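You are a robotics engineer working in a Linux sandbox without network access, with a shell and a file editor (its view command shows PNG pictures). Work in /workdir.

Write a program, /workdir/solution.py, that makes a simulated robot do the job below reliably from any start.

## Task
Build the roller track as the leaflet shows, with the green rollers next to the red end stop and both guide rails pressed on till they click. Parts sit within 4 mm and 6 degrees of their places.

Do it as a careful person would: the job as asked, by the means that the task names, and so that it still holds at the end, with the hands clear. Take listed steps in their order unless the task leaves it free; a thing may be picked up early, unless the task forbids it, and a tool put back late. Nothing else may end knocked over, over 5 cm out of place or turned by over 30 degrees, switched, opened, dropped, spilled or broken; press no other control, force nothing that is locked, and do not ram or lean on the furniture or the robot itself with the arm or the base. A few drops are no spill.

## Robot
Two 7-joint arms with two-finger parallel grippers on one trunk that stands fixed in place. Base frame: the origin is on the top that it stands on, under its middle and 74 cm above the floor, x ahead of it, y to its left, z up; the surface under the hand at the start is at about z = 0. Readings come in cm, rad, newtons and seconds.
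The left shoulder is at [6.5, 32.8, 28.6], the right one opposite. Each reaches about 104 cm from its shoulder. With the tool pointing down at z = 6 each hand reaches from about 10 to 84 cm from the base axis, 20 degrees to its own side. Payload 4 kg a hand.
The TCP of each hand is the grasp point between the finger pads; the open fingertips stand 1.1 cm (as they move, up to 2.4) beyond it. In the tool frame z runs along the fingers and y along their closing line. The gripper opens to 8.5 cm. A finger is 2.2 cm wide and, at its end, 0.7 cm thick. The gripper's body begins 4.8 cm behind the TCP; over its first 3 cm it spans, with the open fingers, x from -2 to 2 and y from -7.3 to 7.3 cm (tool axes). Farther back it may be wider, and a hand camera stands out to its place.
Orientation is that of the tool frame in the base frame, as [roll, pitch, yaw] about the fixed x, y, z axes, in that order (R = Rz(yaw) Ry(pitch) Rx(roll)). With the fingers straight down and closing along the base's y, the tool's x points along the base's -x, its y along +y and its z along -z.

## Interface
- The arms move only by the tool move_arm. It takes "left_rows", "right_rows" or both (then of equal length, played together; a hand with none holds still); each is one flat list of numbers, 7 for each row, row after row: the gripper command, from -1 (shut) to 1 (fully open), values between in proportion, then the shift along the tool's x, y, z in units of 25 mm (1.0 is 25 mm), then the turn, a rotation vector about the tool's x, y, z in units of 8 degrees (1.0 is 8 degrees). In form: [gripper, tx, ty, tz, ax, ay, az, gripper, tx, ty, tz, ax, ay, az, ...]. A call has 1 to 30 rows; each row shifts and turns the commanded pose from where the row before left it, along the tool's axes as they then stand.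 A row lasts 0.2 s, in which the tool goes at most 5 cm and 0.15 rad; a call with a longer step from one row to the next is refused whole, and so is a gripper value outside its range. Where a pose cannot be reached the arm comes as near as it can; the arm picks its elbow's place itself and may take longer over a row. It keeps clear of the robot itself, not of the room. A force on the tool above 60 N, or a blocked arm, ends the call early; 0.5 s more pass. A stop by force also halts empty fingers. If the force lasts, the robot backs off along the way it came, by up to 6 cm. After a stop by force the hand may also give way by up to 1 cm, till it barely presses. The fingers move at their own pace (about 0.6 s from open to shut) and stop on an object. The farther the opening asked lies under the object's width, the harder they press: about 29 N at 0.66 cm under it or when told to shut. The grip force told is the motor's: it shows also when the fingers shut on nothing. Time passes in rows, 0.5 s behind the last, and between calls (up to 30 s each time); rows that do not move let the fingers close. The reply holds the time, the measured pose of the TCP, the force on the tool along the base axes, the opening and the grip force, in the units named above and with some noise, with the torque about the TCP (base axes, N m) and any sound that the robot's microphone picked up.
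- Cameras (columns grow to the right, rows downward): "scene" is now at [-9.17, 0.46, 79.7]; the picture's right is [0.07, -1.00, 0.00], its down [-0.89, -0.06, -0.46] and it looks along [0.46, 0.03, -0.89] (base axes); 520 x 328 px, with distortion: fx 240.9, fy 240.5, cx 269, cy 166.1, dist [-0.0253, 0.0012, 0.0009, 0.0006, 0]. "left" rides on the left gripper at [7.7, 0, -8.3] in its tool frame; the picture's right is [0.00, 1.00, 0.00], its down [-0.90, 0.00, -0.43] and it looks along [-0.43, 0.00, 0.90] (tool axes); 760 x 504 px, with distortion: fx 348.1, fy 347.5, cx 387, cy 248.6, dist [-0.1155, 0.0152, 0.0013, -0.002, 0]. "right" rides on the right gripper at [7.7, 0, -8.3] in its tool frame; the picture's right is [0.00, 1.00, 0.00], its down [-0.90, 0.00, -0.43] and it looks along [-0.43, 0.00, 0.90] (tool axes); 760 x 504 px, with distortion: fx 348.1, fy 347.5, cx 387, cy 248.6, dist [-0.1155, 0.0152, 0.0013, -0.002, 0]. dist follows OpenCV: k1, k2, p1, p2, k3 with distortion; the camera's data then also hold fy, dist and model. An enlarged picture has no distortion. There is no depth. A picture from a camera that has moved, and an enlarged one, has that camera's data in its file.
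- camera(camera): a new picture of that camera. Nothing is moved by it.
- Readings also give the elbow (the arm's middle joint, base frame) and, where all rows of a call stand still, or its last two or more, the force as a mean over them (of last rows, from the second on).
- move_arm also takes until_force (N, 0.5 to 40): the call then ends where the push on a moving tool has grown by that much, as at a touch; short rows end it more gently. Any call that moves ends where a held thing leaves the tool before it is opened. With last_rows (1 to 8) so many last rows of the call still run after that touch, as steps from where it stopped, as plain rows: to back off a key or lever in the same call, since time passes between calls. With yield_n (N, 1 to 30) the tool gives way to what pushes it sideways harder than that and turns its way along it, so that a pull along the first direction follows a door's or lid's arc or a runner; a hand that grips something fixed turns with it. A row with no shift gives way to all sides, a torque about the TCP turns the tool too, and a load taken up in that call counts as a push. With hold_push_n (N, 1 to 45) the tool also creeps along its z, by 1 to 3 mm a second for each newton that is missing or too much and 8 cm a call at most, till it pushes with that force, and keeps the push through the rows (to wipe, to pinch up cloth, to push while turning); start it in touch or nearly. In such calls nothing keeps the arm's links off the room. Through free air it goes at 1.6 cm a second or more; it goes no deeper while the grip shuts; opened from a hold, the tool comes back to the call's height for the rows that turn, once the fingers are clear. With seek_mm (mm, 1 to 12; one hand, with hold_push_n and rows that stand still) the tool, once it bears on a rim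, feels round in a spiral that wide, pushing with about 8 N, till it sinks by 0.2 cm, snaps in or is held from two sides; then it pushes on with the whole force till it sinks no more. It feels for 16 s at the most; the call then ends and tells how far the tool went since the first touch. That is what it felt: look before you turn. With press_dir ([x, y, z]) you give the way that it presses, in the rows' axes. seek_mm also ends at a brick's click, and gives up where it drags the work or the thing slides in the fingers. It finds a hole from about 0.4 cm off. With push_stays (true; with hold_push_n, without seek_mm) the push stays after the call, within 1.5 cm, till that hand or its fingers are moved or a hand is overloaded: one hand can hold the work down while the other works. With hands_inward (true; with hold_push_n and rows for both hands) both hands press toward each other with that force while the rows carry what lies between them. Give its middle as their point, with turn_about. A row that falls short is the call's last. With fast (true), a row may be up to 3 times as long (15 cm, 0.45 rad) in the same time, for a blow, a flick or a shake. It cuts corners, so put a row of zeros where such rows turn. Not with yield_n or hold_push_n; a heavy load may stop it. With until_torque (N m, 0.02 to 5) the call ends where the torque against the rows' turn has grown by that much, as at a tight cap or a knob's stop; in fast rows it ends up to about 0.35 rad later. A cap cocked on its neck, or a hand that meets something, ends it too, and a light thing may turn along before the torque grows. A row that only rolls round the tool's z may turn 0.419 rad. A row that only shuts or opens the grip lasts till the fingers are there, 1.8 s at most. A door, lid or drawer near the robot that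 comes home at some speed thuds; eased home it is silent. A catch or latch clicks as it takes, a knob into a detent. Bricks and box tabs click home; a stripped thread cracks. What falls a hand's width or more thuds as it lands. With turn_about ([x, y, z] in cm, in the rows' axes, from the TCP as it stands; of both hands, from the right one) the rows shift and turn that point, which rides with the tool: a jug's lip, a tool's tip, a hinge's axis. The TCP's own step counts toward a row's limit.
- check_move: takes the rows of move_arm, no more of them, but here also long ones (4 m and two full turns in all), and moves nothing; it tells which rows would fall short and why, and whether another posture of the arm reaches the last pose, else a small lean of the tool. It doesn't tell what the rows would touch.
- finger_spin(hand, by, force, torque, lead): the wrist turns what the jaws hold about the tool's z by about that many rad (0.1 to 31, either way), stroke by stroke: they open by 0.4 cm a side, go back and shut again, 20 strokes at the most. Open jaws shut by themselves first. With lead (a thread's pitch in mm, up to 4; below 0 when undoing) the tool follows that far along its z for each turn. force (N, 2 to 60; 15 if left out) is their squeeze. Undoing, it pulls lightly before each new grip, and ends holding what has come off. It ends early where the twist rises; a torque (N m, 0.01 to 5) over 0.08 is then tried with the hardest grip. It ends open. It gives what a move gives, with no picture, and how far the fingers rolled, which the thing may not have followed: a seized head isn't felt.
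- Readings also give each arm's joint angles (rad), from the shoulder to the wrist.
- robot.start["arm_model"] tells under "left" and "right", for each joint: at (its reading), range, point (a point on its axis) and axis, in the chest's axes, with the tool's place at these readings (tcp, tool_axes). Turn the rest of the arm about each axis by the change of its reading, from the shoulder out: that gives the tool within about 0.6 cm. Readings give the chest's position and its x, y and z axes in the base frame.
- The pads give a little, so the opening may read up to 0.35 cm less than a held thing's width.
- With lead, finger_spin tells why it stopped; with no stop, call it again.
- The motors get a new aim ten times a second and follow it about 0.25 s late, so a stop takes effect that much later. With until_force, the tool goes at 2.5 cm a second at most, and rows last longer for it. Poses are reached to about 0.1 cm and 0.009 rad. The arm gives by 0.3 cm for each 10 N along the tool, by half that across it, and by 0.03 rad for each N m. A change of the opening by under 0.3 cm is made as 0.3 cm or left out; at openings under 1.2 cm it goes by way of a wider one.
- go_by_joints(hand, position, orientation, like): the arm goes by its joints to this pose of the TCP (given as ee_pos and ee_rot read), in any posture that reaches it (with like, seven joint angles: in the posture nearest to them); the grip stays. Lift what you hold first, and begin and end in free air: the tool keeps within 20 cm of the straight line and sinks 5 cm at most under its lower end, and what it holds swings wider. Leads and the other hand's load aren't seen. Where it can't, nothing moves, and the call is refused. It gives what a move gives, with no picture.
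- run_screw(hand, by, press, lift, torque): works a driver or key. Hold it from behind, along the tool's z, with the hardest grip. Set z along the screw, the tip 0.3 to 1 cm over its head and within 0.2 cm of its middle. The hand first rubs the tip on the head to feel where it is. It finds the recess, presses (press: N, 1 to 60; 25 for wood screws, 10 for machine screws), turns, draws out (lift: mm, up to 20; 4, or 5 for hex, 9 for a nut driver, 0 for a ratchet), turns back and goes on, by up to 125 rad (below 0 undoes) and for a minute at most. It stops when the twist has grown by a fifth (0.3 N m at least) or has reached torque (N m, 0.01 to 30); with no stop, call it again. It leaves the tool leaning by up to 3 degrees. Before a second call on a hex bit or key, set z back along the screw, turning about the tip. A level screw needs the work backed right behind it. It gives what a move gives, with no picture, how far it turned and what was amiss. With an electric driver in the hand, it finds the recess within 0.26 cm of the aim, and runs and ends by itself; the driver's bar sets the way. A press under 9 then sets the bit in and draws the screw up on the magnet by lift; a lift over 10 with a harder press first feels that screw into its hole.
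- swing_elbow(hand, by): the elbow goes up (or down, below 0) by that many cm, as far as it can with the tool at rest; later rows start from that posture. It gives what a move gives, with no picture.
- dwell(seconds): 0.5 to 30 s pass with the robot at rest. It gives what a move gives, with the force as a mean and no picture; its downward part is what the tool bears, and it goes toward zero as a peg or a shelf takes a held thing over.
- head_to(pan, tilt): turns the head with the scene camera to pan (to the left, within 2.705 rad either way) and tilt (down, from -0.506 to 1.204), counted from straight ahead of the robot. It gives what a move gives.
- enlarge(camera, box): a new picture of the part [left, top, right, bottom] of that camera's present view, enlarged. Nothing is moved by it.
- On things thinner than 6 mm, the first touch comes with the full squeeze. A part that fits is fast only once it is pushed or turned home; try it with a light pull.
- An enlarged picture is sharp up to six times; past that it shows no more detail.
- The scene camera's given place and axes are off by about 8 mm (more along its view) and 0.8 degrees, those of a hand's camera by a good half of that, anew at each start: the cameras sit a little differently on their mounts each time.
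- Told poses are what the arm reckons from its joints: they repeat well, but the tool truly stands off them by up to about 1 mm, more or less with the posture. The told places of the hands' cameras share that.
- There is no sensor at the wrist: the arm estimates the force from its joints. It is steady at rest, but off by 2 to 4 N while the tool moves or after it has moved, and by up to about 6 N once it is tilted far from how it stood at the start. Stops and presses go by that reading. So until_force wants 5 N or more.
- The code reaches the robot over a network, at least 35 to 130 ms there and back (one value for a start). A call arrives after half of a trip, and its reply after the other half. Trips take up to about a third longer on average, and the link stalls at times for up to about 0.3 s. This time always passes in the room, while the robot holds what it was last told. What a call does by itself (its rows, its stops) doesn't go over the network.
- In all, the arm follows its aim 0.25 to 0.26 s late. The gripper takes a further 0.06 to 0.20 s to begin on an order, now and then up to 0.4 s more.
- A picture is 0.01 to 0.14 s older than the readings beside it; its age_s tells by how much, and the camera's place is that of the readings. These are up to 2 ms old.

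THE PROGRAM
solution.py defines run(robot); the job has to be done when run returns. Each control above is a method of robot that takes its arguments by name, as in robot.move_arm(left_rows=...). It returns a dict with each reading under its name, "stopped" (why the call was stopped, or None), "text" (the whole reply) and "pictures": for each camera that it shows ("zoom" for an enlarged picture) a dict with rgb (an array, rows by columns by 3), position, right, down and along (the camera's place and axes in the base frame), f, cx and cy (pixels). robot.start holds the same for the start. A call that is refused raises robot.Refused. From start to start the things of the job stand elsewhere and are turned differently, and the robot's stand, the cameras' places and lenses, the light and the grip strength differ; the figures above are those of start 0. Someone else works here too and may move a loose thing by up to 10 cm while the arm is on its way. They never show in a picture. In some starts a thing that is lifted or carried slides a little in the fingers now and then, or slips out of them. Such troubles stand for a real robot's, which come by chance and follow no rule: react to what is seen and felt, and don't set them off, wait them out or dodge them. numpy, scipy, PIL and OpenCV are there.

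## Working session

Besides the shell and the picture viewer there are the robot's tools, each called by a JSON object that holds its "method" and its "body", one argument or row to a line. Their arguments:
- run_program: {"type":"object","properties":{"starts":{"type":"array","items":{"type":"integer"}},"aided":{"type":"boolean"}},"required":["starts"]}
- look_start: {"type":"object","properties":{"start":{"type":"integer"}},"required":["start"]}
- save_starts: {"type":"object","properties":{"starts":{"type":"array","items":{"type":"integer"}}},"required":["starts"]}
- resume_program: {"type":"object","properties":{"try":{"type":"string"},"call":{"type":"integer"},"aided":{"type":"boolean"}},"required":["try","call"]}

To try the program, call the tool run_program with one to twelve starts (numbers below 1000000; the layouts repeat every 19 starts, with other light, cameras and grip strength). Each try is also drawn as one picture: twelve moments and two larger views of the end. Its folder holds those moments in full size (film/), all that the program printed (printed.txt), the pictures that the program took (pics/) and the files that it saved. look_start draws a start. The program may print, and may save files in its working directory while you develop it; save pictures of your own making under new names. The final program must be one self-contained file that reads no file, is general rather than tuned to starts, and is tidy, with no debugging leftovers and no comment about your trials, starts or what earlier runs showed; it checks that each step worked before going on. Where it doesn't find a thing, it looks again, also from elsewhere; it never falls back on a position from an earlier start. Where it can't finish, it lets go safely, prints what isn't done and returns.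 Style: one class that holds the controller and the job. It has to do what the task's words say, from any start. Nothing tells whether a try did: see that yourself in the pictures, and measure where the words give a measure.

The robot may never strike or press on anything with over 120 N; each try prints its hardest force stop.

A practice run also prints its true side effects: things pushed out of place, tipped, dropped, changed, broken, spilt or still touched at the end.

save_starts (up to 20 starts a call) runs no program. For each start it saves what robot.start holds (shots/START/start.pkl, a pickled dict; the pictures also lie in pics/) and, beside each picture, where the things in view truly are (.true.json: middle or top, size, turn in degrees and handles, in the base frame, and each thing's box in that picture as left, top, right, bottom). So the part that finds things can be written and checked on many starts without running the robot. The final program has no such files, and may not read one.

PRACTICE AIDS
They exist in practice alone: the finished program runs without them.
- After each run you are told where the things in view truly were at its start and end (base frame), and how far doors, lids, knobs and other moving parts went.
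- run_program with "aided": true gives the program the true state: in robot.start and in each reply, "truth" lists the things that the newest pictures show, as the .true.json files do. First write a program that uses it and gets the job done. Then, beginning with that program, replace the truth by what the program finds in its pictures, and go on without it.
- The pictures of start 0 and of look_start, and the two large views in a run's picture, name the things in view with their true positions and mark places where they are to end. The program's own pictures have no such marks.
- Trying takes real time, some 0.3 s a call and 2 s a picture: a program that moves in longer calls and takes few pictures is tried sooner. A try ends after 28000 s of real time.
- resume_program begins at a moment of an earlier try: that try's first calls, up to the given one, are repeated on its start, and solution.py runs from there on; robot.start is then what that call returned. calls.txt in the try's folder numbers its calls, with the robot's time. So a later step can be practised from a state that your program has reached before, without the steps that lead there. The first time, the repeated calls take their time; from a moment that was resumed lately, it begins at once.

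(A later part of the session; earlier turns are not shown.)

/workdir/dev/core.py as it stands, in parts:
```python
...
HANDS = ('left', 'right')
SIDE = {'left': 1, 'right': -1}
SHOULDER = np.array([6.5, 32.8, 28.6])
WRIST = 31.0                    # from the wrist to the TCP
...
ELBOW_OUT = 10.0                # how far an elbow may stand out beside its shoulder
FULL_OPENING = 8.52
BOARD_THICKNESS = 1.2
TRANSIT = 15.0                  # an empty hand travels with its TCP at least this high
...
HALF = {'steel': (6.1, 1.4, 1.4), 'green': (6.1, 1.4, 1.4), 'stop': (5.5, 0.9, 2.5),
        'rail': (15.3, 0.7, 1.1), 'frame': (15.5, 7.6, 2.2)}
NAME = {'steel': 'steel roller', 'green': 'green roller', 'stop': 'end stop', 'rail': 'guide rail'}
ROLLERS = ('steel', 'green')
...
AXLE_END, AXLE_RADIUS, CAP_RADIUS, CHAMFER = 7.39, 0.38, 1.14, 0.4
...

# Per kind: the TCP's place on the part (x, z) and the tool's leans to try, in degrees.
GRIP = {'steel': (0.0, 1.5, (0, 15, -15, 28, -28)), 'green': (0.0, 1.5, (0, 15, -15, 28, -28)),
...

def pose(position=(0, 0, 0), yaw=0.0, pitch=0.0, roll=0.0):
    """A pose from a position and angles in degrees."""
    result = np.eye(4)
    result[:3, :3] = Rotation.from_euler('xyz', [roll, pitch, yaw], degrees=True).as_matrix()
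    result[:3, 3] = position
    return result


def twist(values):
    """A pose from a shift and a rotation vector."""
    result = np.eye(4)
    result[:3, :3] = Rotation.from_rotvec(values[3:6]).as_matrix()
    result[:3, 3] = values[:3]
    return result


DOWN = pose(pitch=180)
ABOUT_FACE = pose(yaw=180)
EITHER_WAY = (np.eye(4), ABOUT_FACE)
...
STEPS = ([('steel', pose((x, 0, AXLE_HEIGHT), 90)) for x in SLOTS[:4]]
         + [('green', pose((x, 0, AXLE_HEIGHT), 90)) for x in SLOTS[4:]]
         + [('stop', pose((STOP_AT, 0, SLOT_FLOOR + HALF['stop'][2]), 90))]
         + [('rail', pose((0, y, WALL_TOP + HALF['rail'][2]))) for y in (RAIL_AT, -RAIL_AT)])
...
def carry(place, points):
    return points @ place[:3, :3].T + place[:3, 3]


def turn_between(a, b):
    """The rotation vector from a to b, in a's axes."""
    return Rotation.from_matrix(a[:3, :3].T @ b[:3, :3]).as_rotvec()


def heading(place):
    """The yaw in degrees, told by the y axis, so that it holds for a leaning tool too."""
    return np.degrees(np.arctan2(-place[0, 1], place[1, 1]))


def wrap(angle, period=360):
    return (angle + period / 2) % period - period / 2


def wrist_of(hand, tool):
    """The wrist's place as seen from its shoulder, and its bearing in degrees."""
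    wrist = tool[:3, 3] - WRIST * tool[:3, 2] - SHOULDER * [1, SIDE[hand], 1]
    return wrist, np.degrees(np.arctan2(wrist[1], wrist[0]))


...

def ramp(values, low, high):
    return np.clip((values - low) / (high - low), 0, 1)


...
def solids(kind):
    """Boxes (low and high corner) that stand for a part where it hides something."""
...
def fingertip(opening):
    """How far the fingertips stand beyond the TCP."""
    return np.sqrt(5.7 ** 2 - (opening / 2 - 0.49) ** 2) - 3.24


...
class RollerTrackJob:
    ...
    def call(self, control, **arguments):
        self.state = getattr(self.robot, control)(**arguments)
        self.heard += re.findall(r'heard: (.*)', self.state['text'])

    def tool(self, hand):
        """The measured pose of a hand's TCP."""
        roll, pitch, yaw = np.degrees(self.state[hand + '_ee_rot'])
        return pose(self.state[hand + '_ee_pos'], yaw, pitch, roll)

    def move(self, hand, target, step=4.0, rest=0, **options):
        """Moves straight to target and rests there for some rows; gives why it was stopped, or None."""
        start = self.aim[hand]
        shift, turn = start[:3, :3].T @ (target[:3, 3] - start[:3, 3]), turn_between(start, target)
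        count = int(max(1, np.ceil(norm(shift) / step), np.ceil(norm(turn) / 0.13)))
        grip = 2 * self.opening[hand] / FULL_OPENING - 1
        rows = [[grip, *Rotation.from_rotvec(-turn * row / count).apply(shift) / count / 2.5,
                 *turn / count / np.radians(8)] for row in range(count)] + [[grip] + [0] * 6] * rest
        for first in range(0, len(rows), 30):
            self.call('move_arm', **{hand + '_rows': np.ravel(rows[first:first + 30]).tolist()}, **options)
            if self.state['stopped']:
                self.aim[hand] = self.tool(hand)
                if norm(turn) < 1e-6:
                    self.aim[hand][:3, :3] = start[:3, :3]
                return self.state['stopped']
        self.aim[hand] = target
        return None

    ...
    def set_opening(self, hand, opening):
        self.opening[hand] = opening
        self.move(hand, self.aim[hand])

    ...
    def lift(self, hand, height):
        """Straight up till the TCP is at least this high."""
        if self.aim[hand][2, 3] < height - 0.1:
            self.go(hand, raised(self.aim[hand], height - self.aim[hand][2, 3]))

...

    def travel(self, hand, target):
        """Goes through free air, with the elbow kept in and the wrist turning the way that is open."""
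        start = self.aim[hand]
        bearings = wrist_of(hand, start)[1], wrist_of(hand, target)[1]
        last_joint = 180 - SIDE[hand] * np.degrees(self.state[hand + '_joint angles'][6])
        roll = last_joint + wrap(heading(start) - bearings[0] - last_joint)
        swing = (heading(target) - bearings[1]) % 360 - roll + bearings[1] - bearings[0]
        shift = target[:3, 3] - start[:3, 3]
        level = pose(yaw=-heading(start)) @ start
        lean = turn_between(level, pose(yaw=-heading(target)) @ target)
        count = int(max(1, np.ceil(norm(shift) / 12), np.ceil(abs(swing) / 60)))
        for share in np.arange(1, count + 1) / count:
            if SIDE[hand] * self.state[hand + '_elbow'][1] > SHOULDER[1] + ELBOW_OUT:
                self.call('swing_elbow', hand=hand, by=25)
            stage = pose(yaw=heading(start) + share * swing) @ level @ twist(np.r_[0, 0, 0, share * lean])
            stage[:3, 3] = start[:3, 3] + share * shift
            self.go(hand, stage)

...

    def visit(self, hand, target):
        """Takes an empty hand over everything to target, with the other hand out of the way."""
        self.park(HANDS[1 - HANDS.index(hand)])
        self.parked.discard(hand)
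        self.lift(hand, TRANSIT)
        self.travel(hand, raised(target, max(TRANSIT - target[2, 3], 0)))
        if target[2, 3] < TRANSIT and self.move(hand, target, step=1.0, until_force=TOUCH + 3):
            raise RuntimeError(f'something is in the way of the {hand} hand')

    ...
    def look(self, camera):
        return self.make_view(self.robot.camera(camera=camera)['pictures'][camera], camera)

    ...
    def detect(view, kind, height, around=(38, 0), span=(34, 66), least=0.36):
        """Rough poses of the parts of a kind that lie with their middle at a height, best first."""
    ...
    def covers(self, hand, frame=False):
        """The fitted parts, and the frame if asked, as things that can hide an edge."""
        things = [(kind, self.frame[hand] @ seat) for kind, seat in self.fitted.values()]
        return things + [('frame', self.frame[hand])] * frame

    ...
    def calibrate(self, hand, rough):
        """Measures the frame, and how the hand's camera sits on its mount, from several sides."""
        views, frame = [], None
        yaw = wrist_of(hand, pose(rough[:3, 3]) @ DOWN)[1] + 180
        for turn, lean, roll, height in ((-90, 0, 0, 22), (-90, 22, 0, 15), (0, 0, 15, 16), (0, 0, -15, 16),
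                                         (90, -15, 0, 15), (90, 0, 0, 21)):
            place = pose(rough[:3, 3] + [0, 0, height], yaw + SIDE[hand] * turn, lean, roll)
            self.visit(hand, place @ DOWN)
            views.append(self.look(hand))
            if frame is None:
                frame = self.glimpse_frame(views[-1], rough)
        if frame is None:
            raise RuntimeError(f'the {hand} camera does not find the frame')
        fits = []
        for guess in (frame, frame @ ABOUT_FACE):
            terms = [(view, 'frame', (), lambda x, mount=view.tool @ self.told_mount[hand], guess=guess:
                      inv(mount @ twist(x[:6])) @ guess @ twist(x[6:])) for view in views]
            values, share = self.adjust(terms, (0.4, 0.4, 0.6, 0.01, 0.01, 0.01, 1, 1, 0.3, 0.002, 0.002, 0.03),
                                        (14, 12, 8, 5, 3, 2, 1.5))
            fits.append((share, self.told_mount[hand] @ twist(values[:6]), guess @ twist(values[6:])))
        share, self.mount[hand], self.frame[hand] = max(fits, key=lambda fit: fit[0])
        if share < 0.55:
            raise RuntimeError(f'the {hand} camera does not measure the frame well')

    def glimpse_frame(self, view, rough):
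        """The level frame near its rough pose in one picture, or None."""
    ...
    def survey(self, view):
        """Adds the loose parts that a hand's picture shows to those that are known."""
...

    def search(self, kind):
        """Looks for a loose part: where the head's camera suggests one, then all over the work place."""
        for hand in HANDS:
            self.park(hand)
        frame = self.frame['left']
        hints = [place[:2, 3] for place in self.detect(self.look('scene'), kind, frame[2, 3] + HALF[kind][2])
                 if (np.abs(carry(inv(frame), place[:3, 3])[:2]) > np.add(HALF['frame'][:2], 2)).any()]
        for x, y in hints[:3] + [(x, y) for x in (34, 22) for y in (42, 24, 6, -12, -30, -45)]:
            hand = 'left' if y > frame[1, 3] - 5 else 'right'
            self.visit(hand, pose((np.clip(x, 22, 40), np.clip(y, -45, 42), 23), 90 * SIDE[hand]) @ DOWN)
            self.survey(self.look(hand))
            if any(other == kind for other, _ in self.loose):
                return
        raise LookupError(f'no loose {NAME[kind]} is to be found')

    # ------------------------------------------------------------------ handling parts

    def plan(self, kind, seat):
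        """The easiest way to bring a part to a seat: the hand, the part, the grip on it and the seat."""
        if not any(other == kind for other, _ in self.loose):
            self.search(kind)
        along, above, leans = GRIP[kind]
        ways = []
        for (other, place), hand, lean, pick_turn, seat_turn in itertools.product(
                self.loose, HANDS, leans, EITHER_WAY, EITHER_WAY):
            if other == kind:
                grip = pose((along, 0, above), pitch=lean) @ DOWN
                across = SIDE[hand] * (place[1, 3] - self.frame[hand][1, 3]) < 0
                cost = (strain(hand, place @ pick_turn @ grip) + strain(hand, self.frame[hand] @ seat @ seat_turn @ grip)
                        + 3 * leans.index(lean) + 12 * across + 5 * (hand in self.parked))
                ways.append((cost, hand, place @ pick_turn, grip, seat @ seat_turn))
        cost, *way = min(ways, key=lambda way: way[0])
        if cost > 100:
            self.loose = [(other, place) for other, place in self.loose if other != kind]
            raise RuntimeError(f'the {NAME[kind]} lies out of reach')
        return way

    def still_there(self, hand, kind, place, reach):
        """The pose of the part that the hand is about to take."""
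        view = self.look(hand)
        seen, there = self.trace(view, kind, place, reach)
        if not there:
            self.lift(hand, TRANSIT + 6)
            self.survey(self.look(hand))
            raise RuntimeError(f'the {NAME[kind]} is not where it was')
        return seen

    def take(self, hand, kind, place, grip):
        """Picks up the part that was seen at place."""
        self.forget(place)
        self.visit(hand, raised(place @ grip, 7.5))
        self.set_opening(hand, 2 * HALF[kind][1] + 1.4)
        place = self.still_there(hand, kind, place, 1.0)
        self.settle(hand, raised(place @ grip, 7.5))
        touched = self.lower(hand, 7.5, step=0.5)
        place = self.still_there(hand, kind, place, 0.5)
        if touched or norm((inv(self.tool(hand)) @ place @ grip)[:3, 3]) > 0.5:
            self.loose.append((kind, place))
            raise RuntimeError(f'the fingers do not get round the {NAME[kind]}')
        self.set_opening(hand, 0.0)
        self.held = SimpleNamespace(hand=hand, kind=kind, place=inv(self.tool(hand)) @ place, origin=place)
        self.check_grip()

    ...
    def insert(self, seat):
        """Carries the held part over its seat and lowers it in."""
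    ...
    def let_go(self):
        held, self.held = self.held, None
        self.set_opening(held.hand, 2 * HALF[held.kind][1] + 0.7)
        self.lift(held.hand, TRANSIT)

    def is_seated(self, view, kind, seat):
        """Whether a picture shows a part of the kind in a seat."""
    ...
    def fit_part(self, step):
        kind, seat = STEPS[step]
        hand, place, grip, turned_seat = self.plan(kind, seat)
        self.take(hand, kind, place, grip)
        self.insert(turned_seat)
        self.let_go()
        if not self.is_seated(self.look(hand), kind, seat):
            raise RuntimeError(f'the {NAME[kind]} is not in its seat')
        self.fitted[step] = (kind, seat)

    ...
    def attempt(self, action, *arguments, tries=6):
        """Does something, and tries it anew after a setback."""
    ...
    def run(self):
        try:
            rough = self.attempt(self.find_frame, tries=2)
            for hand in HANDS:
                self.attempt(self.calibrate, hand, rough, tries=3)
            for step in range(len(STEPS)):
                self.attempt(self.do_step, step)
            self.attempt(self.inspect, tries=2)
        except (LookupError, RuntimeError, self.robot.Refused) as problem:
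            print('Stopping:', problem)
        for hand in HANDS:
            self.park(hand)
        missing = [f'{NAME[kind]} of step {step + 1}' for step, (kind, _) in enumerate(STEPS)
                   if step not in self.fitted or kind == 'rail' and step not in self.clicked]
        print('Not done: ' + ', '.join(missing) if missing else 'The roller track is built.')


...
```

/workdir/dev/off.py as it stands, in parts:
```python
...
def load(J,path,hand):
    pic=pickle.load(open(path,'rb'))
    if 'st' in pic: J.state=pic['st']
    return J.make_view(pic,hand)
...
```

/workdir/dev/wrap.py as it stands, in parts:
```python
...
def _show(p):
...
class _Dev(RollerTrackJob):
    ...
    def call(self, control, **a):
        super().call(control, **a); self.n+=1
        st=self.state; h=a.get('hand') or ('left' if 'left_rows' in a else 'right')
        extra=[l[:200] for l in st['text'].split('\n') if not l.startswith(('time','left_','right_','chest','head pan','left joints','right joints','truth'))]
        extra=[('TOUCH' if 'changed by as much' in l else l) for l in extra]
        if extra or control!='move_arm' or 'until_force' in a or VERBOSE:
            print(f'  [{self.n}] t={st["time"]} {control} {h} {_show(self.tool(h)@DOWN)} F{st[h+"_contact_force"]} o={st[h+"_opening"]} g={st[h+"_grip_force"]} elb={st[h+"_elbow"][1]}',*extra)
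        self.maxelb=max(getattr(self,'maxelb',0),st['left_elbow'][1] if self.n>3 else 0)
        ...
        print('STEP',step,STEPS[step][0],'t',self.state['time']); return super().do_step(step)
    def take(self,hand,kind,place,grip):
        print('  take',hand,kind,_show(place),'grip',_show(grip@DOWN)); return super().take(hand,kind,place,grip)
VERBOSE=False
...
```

View /workdir/runs/009_start0/film.png

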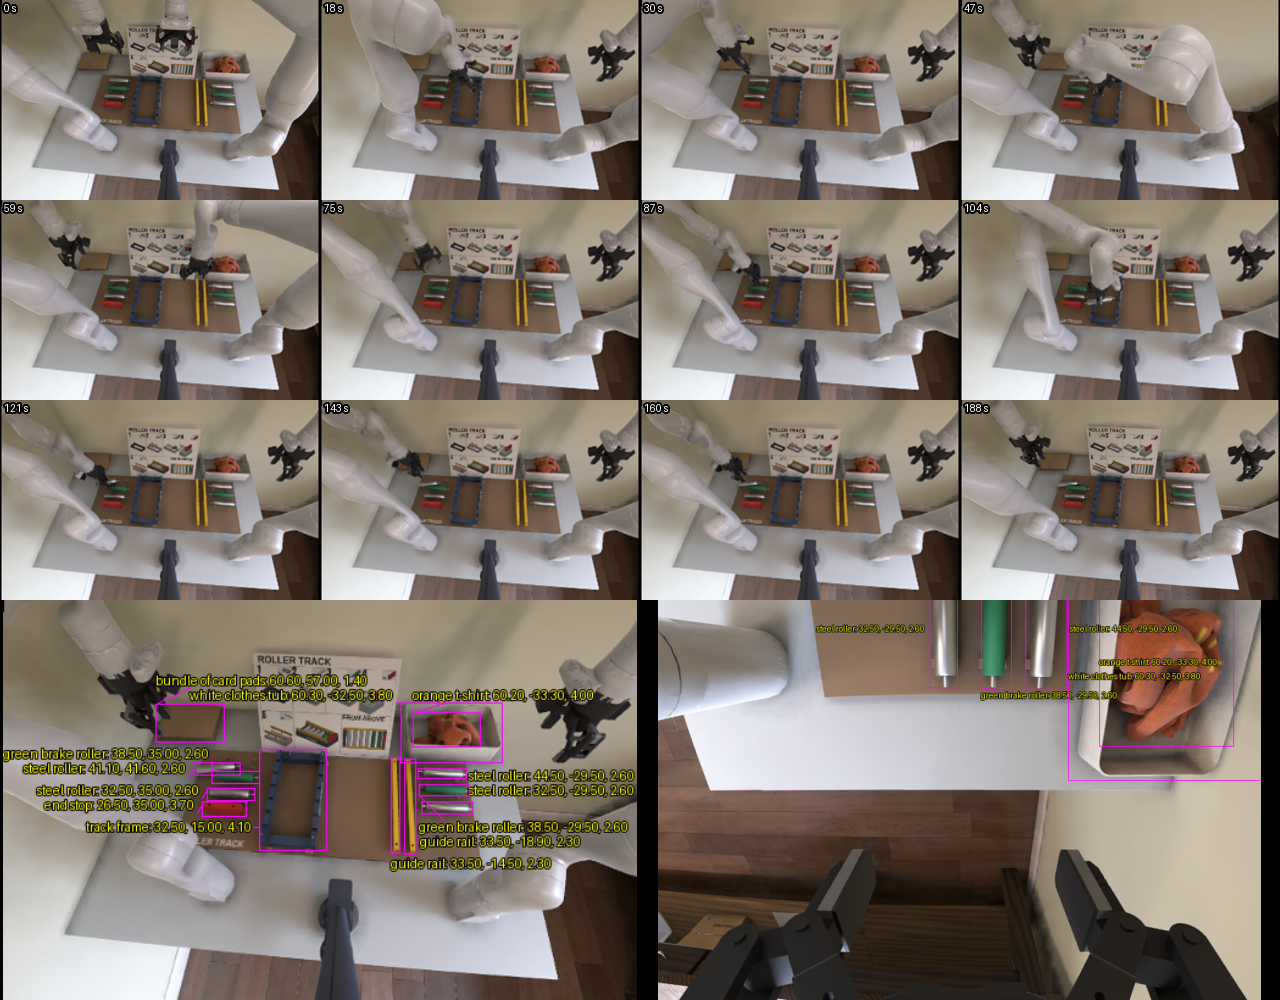

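```bash
cd /workdir; grep -m2 "joint 1" runs/009_start0/printed.txt; python - <<'E'
import pickle,numpy as np
for i in range(19):
    s=pickle.load(open(f'shots/{i}/start.pkl','rb'))
    b=lambda h,sy: np.degrees(np.arctan2(s[h+'_ee_pos'][1]-sy,s[h+'_ee_pos'][0]-6))
    print(i,np.round(np.degrees(s['left_joint angles'])),round(b('left',33)),np.round(np.degrees(s['right_joint angles'])),round(b('right',-33)))
L=pickle.load(open('runs/009_start0/log.pkl','rb'))
for l in L: 
    if l['camera']!='scene': print(l['n'],l['camera'],np.round(np.degrees(l['state'][l['camera']+'_joint angles'])),l['state'][l['camera']+'_elbow'])
print(L[3]['state']['text'])
E
```

```text
  [69] t=98.5 move_arm left (23.81 16.60 11.76 | -0.4 -14.7 106.5) F[0.2, -1.1, -1.9] o=2.71 g=28.6 elb=34.5 left hand out of reach, approached as far as the arm can: row 5 (row 5: joint 1 at its end (1 is at the shoulder); short by 0.7 cm and 0.07 rad)
  [71] t=99.7 move_arm left (23.89 16.58 11.45 | -0.4 -14.7 106.5) F[-0.5, -1.7, -2.2] o=2.71 g=28.7 elb=34.49 left hand out of reach, approached as far as the arm can: row 1 (row 1: joint 1 at its end (1 is at the shoulder); short by 2.2 cm and 0.017 rad)
0 [117. -35.  67. 100.  32.  94. 127.] -9 [ 48.  21.   2.  69.  -1.  90. 134.] 47
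1 [119. -44.  72.  97.  42.  98. 133.] 3 [ 36.  15.  -7.  82.   2.  83. 137.] 42
2 [-54.  36. -87.  99.  36.  81. 141.] 0 [  8.  22. -32.  80.  12.  81. 140.] 30
3 [105. -26.  67. 101.  24.  90. 140.] -7 [ 46.  22.  -1.  81.   0.  78. 133.] 47
4 [  39.   18.   67.   90.  -17.   83. -151.] 10 [ 27.  27. -12.  79.   6.  75. 140.] 35
5 [   6.   13.   28.   85.   -6.   83. -159.] 15 [ 21.  27. -21.  81.  10.  74. 137.] 35
6 [  12.   13.   40.   96.   -9.   74. -150.] 20 [ 46.  20.   1.  79.  -0.  81. 134.] 46
7 [  13.   13.   34.   94.   -8.   75. -157.] 14 [ 47.  22.   0.  78.   0.  80. 133.] 47
8 [-38.  28. -70.  88.  27.  82. 147.] -7 [ 21.  22. -17.  78.   6.  80. 143.] 32
9 [  24.   21.   55.   95.  -18.   73. -145.] 15 [ 44.  17.  -0.  77.   0.  86. 136.] 44
10 [  -2.   25.   35.   81.  -14.   79. -143.] 24 [ 40.  17.  -5.  81.   1.  82. 135.] 44
11 [  26.    6.   50.   93.   -5.   83. -156.] 17 [ 47.  22.   0.  77.  -0.  81. 133.] 47
12 [  20.   16.   52.  100.  -13.   71. -144.] 20 [ 43.  17.  -2.  78.   1.  85. 136.] 44
13 [  14.   24.   49.   84.  -18.   81. -145.] 18 [ 26.  23. -13.  67.   5.  90. 142.] 34
14 [  33.   12.   58.   88.  -10.   86. -155.] 13 [ 46.  19.   1.  78.  -0.  83. 135.] 46
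15 [  27.   21.   58.   92.  -19.   77. -146.] 14 [ 44.  20.  -1.  81.   1.  79. 134.] 45
16 [  32.   16.   61.   93.  -14.   79. -149.] 14 [ 34.  15. -10.  80.   3.  85. 136.] 42
17 [  38.   24.   69.   88.  -23.   84. -148.] 8 [ 48.  22.   0.  72.  -0.  86. 132.] 48
18 [113. -40.  70.  95.  38.  98. 139.] 6 [ 35.  17. -10.  86.   3.  78. 135.] 43
8 left [ 95.  11.  68. 116. -12.  61. 106.] [6.09, 24.3, 69.8]
10 left [ 53.  22.  45. 122. -40.  62. 146.] [16.4, 20.59, 67.4]
13 left [ 75.  25.  70. 122. -41.  65.  56.] [11.62, 15.21, 66.3]
15 left [109.  37.  87. 122. -28.  55.  29.] [-1.3, 8.32, 61.9]
18 left [ 81.  44.  91. 123. -53.  82. -17.] [12.11, 3.89, 58.4]
20 left [100.  47. 109. 117. -44.  84. -30.] [2.2, 2.2, 57.0]
29 right [59. 33. -4. 74.  2. 72. 89.] [18.31, -13.49, 63.7]
31 right [ 42.  41. -12.  80. -15.  65. 107.] [26.8, -15.0, 60.4]
34 right [87. 39. 30. 81. -4. 63.  1.] [8.1, -6.1, 60.79]
36 right [ 63.  38.  17.  81. -27.  68.  24.] [18.49, -10.09, 61.6]
39 right [ 74.  42.  38.  82. -41.  73. -55.] [14.6, -5.91, 59.6]
41 right [ 86.  38.  45.  77. -27.  75. -69.] [8.59, -6.71, 61.31]
50 left [131. -14. 126. 113.  13.  60.  80.] [13.3, 39.1, 69.6]
58 left [141. -31. 150. 113.   0.  43. -78.] [23.71, 45.19, 64.8]
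61 left [144. -41. 153. 116.   5.  30. -80.] [29.0, 47.7, 60.71]
70 left [175. -55.  92. 129.  52.  78. -42.] [40.0, 34.5, 53.3]
89 left [139. -30. 152. 114.  -5.  39. -86.] [22.99, 45.31, 65.09]
91 left [132. -21. 144. 107.  -6.  55. -89.] [17.1, 42.7, 68.0]
95 left [126. -27. 150. 122.  -6.  35. -84.] [18.5, 47.3, 66.2]
99 left [130. -36. 152. 120.   3.  31. -78.] [23.19, 50.7, 62.71]
105 left [130. -28. 152. 118.  -3.  41. -74.] [19.99, 47.0, 65.8]
108 left [132. -36. 154. 120.   0.  31. -75.] [23.49, 50.01, 62.88]
114 left [134. -27. 159. 117.  -8.  41. -69.] [20.69, 45.51, 65.99]
118 left [131. -36. 153. 120.   1.  32. -76.] [23.4, 50.19, 62.89]
124 left [133. -28. 157. 117.  -6.  41. -70.] [20.5, 45.9, 65.91]
129 left [132. -36. 155. 120.  -1.  32. -74.] [23.6, 49.7, 63.0]
time: 19.6
left_ee_pos: [31.34, 13.53, 17.3]
left_ee_rot: [-2.884, 0.0, -0.661]
left_contact_force: [0.2, -0.6, -0.2]
left_moment: [0.09, -0.05, 0.0]
left_opening: 8.52
left_grip_force: 0.0
left_joint angles: [1.902, 0.642, 1.51, 2.128, -0.483, 0.958, 0.511]
left_elbow: [-1.3, 8.32, 61.9]
right_ee_pos: [34.98, -43.02, 31.05]
right_ee_rot: [-3.14, -0.003, 1.571]
right_contact_force: [1.3, -0.5, 1.0]
right_moment: [-0.16, 0.24, -0.05]
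right_opening: 8.52
right_grip_force: 0.0
right_joint angles: [0.209, -0.002, 0.555, 1.852, -0.002, 1.293, 1.915]
right_elbow: [6.39, -33.61, 70.69]
left joints allow a turn about the tool's z of: [3.316, -0.698]
chest position: [-0.01, -0.01, 28.57]
chest axes: [[1.0, 0.0, 0.0], [0.0, 1.0, 0.0], [0.0, 0.0, 1.0]]
head pan, tilt: [0.066, 1.093]
```

```bash
cd /workdir/dev; python - <<'E'
s=open('core.py').read()
def rep(a,b,cnt=1):
    global s
    assert s.count(a)>=1,a
    s=s.replace(a,b)
def between(a,b,new):
    global s
    i=s.index(a); j=s.index(b,i); s=s[:i]+new+s[j:]
between("SHOULDER = ","FULL_OPENING","""SHOULDER = np.array([6.3, 33.0, 28.6])
UPPER_ARM, FOREARM, HAND_LENGTH = 42.1, 31.4, 31.0
""")
between("def wrist_of","def ramp(",'''def posture(hand, tool):
    """The joint angles, in degrees, that reach a pose of the tool with the elbow straight up."""
    wrist = tool[:3, 3] - HAND_LENGTH * tool[:3, 2] - SHOULDER * [1, SIDE[hand], 1]
    bend = np.arccos(np.clip((wrist @ wrist - UPPER_ARM ** 2 - FOREARM ** 2) / (2 * UPPER_ARM * FOREARM), -1, 1))
    stoop = (np.arctan2(norm(wrist[:2]), wrist[2])
             - np.arctan2(FOREARM * np.sin(bend), UPPER_ARM + FOREARM * np.cos(bend)))
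    bearing, stoop, bend = np.degrees([np.arctan2(wrist[1], wrist[0]), stoop, bend])
    from_forearm = inv(pose(yaw=bearing, pitch=stoop + bend)) @ tool @ ABOUT_FACE
    spin, nod, roll = Rotation.from_matrix(from_forearm[:3, :3]).as_euler('ZYZ', degrees=True)
    return np.array([-SIDE[hand] * bearing, stoop, 0, bend, SIDE[hand] * spin, nod, SIDE[hand] * roll])


def strain(hand, tool):
    """How awkward a pose of the tool is for an arm; over 100 where it is out of reach."""
    _, _, _, bend, spin, nod, roll = np.abs(posture(hand, tool))
    within_reach = 35 < bend < 142 and spin < 130 and 12 < nod < 112 and roll < 165
    camera_outward = max(tool[0, 0], 0) * ramp(tool[0, 3], 25, 45)
    return (100 * (not within_reach) + (roll / 100) ** 2 + 4 * ramp(bend, 130, 142) + 4 * ramp(-nod, -35, -12)
            + 30 * camera_outward)


''')
rep('''            if self.state['stopped']:
                self.aim[hand] = self.tool(hand)
                if norm(turn) < 1e-6:
                    self.aim[hand][:3, :3] = start[:3, :3]
                return self.state['stopped']
''','''            if 'out of reach' in self.state['text']:
                self.aim[hand] = self.tool(hand)
                return 'out of reach'
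            if self.state['stopped']:
                self.aim[hand] = self.tool(hand)
                if norm(turn) < 1e-6:
                    self.aim[hand][:3, :3] = start[:3, :3]
                return self.state['stopped']
''')
between("    def travel(","    def visit(",'''    def swing_to(self, hand, target):
        """Goes to target by the joints, and ends with the elbow up."""
        yaw, pitch, roll = Rotation.from_matrix(target[:3, :3]).as_euler('ZYX')
        self.call('go_by_joints', hand=hand, position=target[:3, 3].tolist(), orientation=[roll, pitch, yaw],
                  like=np.radians(posture(hand, target)).tolist())
        self.aim[hand] = self.tool(hand) if self.state['stopped'] else target
        if self.state['stopped']:
            raise RuntimeError(f'the {hand} hand was stopped: {self.state["stopped"]}')

    def travel(self, hand, target):
        """Goes through free air in short stages, the wrist turning the way that is open to it."""
        start = self.aim[hand]
        change = posture(hand, target) - posture(hand, start)
        swing = -SIDE[hand] * (change[0] + change[6])
        swing += wrap(heading(target) - heading(start) - swing)
        shift = target[:3, 3] - start[:3, 3]
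        level = pose(yaw=-heading(start)) @ start
        lean = turn_between(level, pose(yaw=-heading(target)) @ target)
        count = int(max(1, np.ceil(norm(shift) / 16), np.ceil(abs(swing) / 100)))
        for share in np.arange(1, count + 1) / count:
            stage = pose(yaw=heading(start) + share * swing) @ level @ twist(np.r_[0, 0, 0, share * lean])
            stage[:3, 3] = start[:3, 3] + share * shift
            self.swing_to(hand, stage)

    def raise_elbows(self):
        """Brings both arms, from whatever posture, to the one with the elbow up."""
        for hand in HANDS:
            self.lift(hand, 28)
            self.call('swing_elbow', hand=hand, by=25)
            self.swing_to(hand, pose(self.aim[hand][:3, 3], 50 * SIDE[hand] * (hand == 'left')) @ DOWN)

    def park(self, hand):
        if hand not in self.parked:
            self.lift(hand, TRANSIT + 3)
            self.travel(hand, pose((40, 44 * SIDE[hand], 26), 90 * SIDE[hand]) @ DOWN)
            self.parked.add(hand)

''')
rep("self.swing_to(hand, pose(self.aim[hand][:3, 3], 50 * SIDE[hand] * (hand == 'left')) @ DOWN)",
    "bearing = -SIDE[hand] * posture(hand, self.aim[hand])[0]\n            self.swing_to(hand, pose(self.aim[hand][:3, 3], bearing + 60 * SIDE[hand]) @ DOWN)")
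between("        yaw = wrist_of(hand","        if frame is None:\n            raise",'''        bearing = -SIDE[hand] * posture(hand, pose(rough[:3, 3]) @ DOWN)[0]
        for turn, height in ((70, 21), (70, 14), (160, 14), (250, 14), (250, 21)):
            self.visit(hand, pose(rough[:3, 3] + [0, 0, height], bearing + SIDE[hand] * turn) @ DOWN)
            views.append(self.look(hand))
            if frame is None:
                frame = self.glimpse_frame(views[-1], rough)
''')
rep("1, 1, 0.3, 0.002, 0.002, 0.03)","1, 1, 0.01, 0.002, 0.002, 0.03)")
between("    def search(","    # ------------------------------------------------------------------ handling",'''    def lacking(self, kind):
        """How many more parts of a kind the track needs than are known to lie about."""
        needed = sum(other == kind and step not in self.fitted for step, (other, _) in enumerate(STEPS))
        return needed - sum(other == kind for other, _ in self.loose)

    def survey_at(self, x, y):
        hand = 'left' if y > self.frame['left'][1, 3] - 5 else 'right'
        self.visit(hand, pose((np.clip(x, 24, 40), np.clip(y, -45, 42), 21), 90 * SIDE[hand]) @ DOWN)
        self.survey(self.look(hand))

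    def search(self, wanted):
        """Looks for loose parts where the head's camera suggests them, then all over the work place."""
        for hand in HANDS:
            self.park(hand)
        view, frame = self.look('scene'), self.frame['left']
        for kind in NAME:
            for hint in self.detect(view, kind, frame[2, 3] + HALF[kind][2])[:max(self.lacking(kind), 0) + 2]:
                on_frame = (np.abs(carry(inv(frame), hint[:3, 3])[:2]) < np.add(HALF['frame'][:2], 2)).all()
                known = any(other == kind and norm(place[:3, 3] - hint[:3, 3]) < 4.5 for other, place in self.loose)
                if self.lacking(kind) > 0 and not on_frame and not known:
                    self.survey_at(*hint[:2, 3])
        for x, y in itertools.product((36, 24), (42, 24, 6, -12, -30, -45)):
            if any(kind == wanted for kind, _ in self.loose):
                return
            self.survey_at(x, y)
        raise LookupError(f'no loose {NAME[wanted]} is to be found')

''')
between("    def plan(","    def still_there",'''    def crowding(self, hand, kind, place, tool, opening):
        """How much of the open fingers would be in the way of the other things."""
        tip, inner = fingertip(opening), opening / 2
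        points = carry(tool, np.array([(x, side * (inner + thickness), tip - back) for x in (-1.2, 0, 1.2)
                                       for side in (-1, 1) for back, outer in ((0, 0.85), (1.2, 1.2), (2.5, 1.8))
                                       for thickness in (0, outer)]))
        blocked = np.zeros(len(points), bool)
        for other, where in self.loose + self.covers(hand, frame=True):
            local = carry(inv(where), points)
            if norm(where[:3, 3] - place[:3, 3]) < 1.2:
                continue
            if other in ROLLERS:
                radius = np.where(np.abs(local[:, 0]) < HALF[other][0], HALF[other][1], AXLE_RADIUS)
                blocked |= (np.abs(local[:, 0]) < AXLE_END) & (norm(local[:, 1:], axis=1) < radius)
            else:
                boxes = solids(other)[:, None]
                blocked |= ((local > boxes[:, :, 0]) & (local < boxes[:, :, 1])).all(2).any(0)
        return blocked.sum()

    def plan(self, kind, seat):
        """The easiest way to bring a part to a seat."""
        if not any(other == kind for other, _ in self.loose):
            self.search(kind)
        alongs, above, leans = GRIP[kind]
        ways = []
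        for place in (place @ turn for other, place in self.loose if other == kind for turn in EITHER_WAY):
            for hand, along, lean, play in itertools.product(HANDS, alongs, leans, (1.4, 0.6)):
                grip = pose((along, 0, above), pitch=lean) @ DOWN
                opening = 2 * HALF[kind][1] + play
                crowding = self.crowding(hand, kind, place, place @ grip, opening)
                cost = (strain(hand, place @ grip) + 4 * leans.index(lean) + 3 * alongs.index(along) - 2 * play
                        + 25 * (crowding > 0) + crowding + 3 * (hand in self.parked)
                        + 12 * (SIDE[hand] * (place[1, 3] - self.frame[hand][1, 3]) < 0))
                for turn in EITHER_WAY:
                    goal = self.frame[hand] @ seat @ turn
                    ways.append(SimpleNamespace(
                        hand=hand, kind=kind, place=place, grip=grip, opening=opening, seat=seat @ turn,
                        cost=cost + strain(hand, goal @ grip) + abs(wrap(heading(goal) - heading(place))) / 45))
        way = min(ways, key=lambda way: way.cost)
        if way.cost > 95:
            self.loose = [(other, place) for other, place in self.loose if other != kind]
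            raise RuntimeError(f'the {NAME[kind]} lies out of reach')
        return way

''')
rep('''    def take(self, hand, kind, place, grip):
        """Picks up the part that was seen at place."""
''','''    def take(self, way):
        """Picks up a part as planned."""
        hand, kind, place, grip = way.hand, way.kind, way.place, way.grip
''')
rep("self.set_opening(hand, 2 * HALF[kind][1] + 1.4)","self.set_opening(hand, way.opening)")
rep('''        hand, place, grip, turned_seat = self.plan(kind, seat)
        self.take(hand, kind, place, grip)
        self.insert(turned_seat)
        self.let_go()
        if not self.is_seated(self.look(hand), kind, seat):''','''        way = self.plan(kind, seat)
        self.take(way)
        self.insert(way.seat)
        self.let_go()
        if not self.is_seated(self.look(way.hand), kind, seat):''')
between("# Per kind: the TCP","\n\ndef pose(",'''# Per kind: the TCP's places along the part, its height over the part's middle and the tool's leans
# in degrees, each with the first choice first.
ROLLER_GRIP = ((0, -1.5, 1.5, -3, 3), 1.5, (0, 15, -15, 28))
GRIP = {'steel': ROLLER_GRIP, 'green': ROLLER_GRIP, 'stop': ((0, -1.5, 1.5), 2.7, (22, 30, 10, 0, -15)),
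        'rail': ((-5.8, -4.6, -7), 2.0, (0, 12, 24))}
''')
rep("            rough = self.attempt(self.find_frame, tries=2)\n","            self.raise_elbows()\n            rough = self.attempt(self.find_frame, tries=2)\n")
open('core.py','w').write(s)
s=open('wrap.py').read()
s=s.replace('''    def take(self,hand,kind,place,grip):
        print('  take',hand,kind,_show(place),'grip',_show(grip@DOWN)); return super().take(hand,kind,place,grip)''','''    def take(self,w):
        print('  take',w.hand,w.kind,_show(w.place),'grip',_show(w.grip@DOWN),'open',w.opening,'cost',round(w.cost,1)); return super().take(w)''')
s=s.replace('''elb={st[h+"_elbow"][1]}',*extra)''','''j={np.degrees(st[h+"_joint angles"]).astype(int).tolist()}',*extra)''')
open('wrap.py','w').write(s)
E
python - <<'E'
from core import *
import pickle
L=pickle.load(open('../runs/009_start0/log.pkl','rb'))
for i in (0,3,9):
    s=pickle.load(open(f'../shots/{i}/start.pkl','rb'))
    for h in HANDS:
        r,p,y=np.degrees(s[h+'_ee_rot']); print(np.round(posture(h,pose(s[h+'_ee_pos'],y,p,r))),np.round(np.degrees(s[h+'_joint angles'])))
for l in L[6:12]:
    s=l['state'];h='right'
    r,p,y=np.degrees(s[h+'_ee_rot']); print(np.round(posture(h,pose(s[h+'_ee_pos'],y,p,r))),np.round(np.degrees(s[h+'_joint angles'])))
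E
cat core.py wrap.py > ../solution.py
```

```text
[  9.  -1.   0.  99.   0.  82. 171.] [117. -35.  67. 100.  32.  94. 127.]
[ 47.  20.   0.  69.   0.  90. 133.] [ 48.  21.   2.  69.  -1.  90. 134.]
[  7.  -3.   0. 100.  -0.  83. 173.] [105. -26.  67. 101.  24.  90. 140.]
[ 47.  21.   0.  81.  -0.  77. 133.] [ 46.  22.  -1.  81.   0.  78. 133.]
[ -16.   15.    0.   95.   -0.   70. -164.] [  24.   21.   55.   95.  -18.   73. -145.]
[ 44.  17.   0.  77.  -0.  86. 136.] [ 44.  17.  -0.  77.   0.  86. 136.]
[62. 33.  0. 75.  0. 72. 90.] [59. 33. -4. 74.  2. 72. 89.]
[ 49.  40.   0.  80. -23.  67. 113.] [ 42.  41. -12.  80. -15.  65. 107.]
[ 70.  37.   0.  81.  16.  65. -16.] [87. 39. 30. 81. -4. 63.  1.]
[ 53.  37.   0.  81. -16.  65.  16.] [ 63.  38.  17.  81. -27.  68.  24.]
[ 53.  38.   0.  81. -17.  63. -73.] [ 74.  42.  38.  82. -41.  73. -55.]
[ 62.  33.   0.  76.  -0.  70. -90.] [ 86.  38.  45.  77. -27.  75. -69.]
```

{"method": "run_program", "body": {
  "starts": [0]
}}

```text
start 0: the program ran to its end; ended at 417 s after 320 calls; force stops 0; side effects: none; picture: runs/010_start0/film.png
truly, at the start (base frame, cm): steel roller middle [32.5, 35.0, 2.6], turned 0.0 degrees; steel roller middle [44.5, 35.0, 2.6], turned 0.0 degrees; steel roller middle [32.5, -29.5, 2.6], turned 0.0 degrees; steel roller middle [44.5, -29.5, 2.6], turned 0.0 degrees; green brake roller middle [38.5, 35.0, 2.6], turned 0.0 degrees; green brake roller middle [38.5, -29.5, 2.6], turned 0.0 degrees; end stop middle [26.5, 35.0, 3.7], turned 0.0 degrees; guide rail middle [33.5, -14.5, 2.3], turned 0.0 degrees; guide rail middle [33.5, -18.9, 2.3], turned 0.0 degrees; track frame middle [32.5, 15.0, 4.1], turned 0.0 degrees; leaflet middle [59.9, 8.0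, 13.3], turned -90.0 degrees; brown work board middle [32.5, 5.0, 0.9], turned -90.0 degrees
truly, at the end (base frame, cm): steel roller middle [32.5, 35.0, 2.6], turned 0.0 degrees; steel roller middle [44.5, 34.9, 2.6], turned 0.0 degrees; steel roller middle [25.8, 14.8, 4.6], turned 0.0 degrees; steel roller middle [21.4, 14.9, 4.6], turned 0.0 degrees; green brake roller middle [38.5, 35.0, 2.6], turned 0.0 degrees; green brake roller middle [38.5, -29.5, 2.6], turned 0.0 degrees; end stop middle [26.5, 35.0, 3.7], turned 0.0 degrees; guide rail middle [33.5, -14.5, 2.3], turned 0.0 degrees; guide rail middle [33.5, -18.9, 2.3], turned 0.0 degrees; orange t-shirt middle [60.2, -33.3, 4.0], its own corners (two of the hem, then the upper outer ends) [[55.8, -34.0, 0.6], [60.3, -34.0, 0.5], [65.8, -40.9, 0.5], [58.6, -22.3, 0.5]], the middle of its top edge [64.8, -31.6, 0.6], 19% lying open; white clothes tub middle [60.3, -32.5, 3.8], turned -89.0 degrees; bundle of card pads middle [60.6, 57.0, 1.4], turned -87.0 degrees; track frame middle [32.5, 14.9, 4.1], turned 0.0 degrees; leaflet middle [59.9, 8.0, 13.3], turned -90.0 degrees
)
      steel (25.93 15.04 7.56 | -0.2 -1.6 90.3) share 0.97 col 0.98 ok
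      inhand (-0.18 0.03 1.40 | 0.1 -1.8 -0.2) frame (32.49 14.86 1.18 | -0.1 -0.1 0.3)
      misfit 0.14 -0.00
  [302] PIC 84 left (25.89 14.67 9.24 | -0.2 -1.7 90.2)
      steel (25.92 14.70 8.09 | -0.3 1.9 90.3) share 0.69 col 0.98 ok
      inhand (-0.07 0.03 1.15 | 0.1 -3.6 -0.1) frame (32.48 14.84 1.20 | -0.1 -0.2 0.3)
      misfit 0.14 0.47
  [304] PIC 85 left (25.88 14.74 8.98 | -0.1 -3.5 90.1)
      steel (25.91 14.96 7.59 | -0.2 -1.7 90.3) share 0.94 col 0.98 ok
      inhand (-0.18 0.03 1.40 | 0.1 -1.8 -0.1) frame (32.50 14.83 1.20 | -0.1 -0.1 0.4)
      misfit 0.18 -0.01
  [305] t=395.6 move_arm left (25.84 14.84 8.93 | -0.2 -3.5 90.2) F[0.7, 1.3, -2.8] o=2.71 g=29.1 j=[45, 19, 0, 134, 5, 28, 39] TOUCH
  [306] PIC 86 left (25.84 14.75 8.90 | -0.0 -3.6 90.1)
      steel (25.87 14.97 7.53 | -0.1 0.0 90.3) share 0.94 col 0.99 ok
      inhand (-0.22 0.03 1.37 | 0.1 -3.6 -0.2) frame (32.51 14.81 1.19 | -0.1 -0.1 0.3)
      misfit 0.29 3.02
  [309] PIC 87 left (25.91 14.30 9.20 | -0.0 -3.6 90.1)
      steel (25.94 14.52 7.83 | -0.1 -0.0 90.3) share 0.97 col 0.98 ok
      inhand (-0.22 0.03 1.37 | 0.1 -3.6 -0.2) frame (32.50 14.82 1.21 | -0.1 -0.1 0.3)
      misfit 0.01 -0.02
  [310] t=399.2 move_arm left (25.95 14.42 8.82 | -0.2 -3.2 90.1) F[0.8, 0.3, 0.0] o=2.71 g=29.3 j=[45, 20, 0, 133, 5, 28, 39] TOUCH
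  [311] PIC 88 left (25.94 14.34 8.78 | -0.1 -3.2 90.1)
      steel (25.97 14.55 7.41 | -0.2 0.4 90.2) share 0.94 col 0.98 ok
      inhand (-0.22 0.03 1.37 | 0.1 -3.6 -0.2) frame (32.50 14.84 1.20 | -0.1 -0.1 0.3)
      misfit 0.18 2.93
Setback: the steel roller does not go into its seat
  [314] t=403.3 go_by_joints left (35.29 24.60 14.98 | 0.1 -3.5 90.1) F[0.6, -1.0, -2.5] o=2.71 g=28.3 j=[19, 13, 0, 124, 4, 42, 67]
  [315] t=405.1 go_by_joints left (44.52 34.71 14.93 | 0.1 -3.4 90.1) F[0.7, -0.4, -2.1] o=2.71 g=28.4 j=[0, 22, 0, 111, 4, 46, 86]
  [316] t=411.6 move_arm left (44.53 34.72 4.02 | 0.1 -3.4 90.0) F[1.0, -0.7, 0.8] o=2.71 g=28.8 j=[0, 35, 0, 117, 6, 27, 83] TOUCH
Stopping: it has been tried too often
  [320] t=416.9 go_by_joints left (39.97 43.98 26.00 | -0.1 -0.1 90.3) F[1.3, 0.6, -0.5] o=3.43 g=0.1 j=[-17, 9, 0, 105, 0, 65, 107]
Not done: steel roller of step 2, steel roller of step 3, steel roller of step 4, green roller of step 5, green roller of step 6, end stop of step 7, guide rail of step 8, guide rail of step 9
calls 320 pics 88 t 416.9 cpu 30 maxelb 35.59
```

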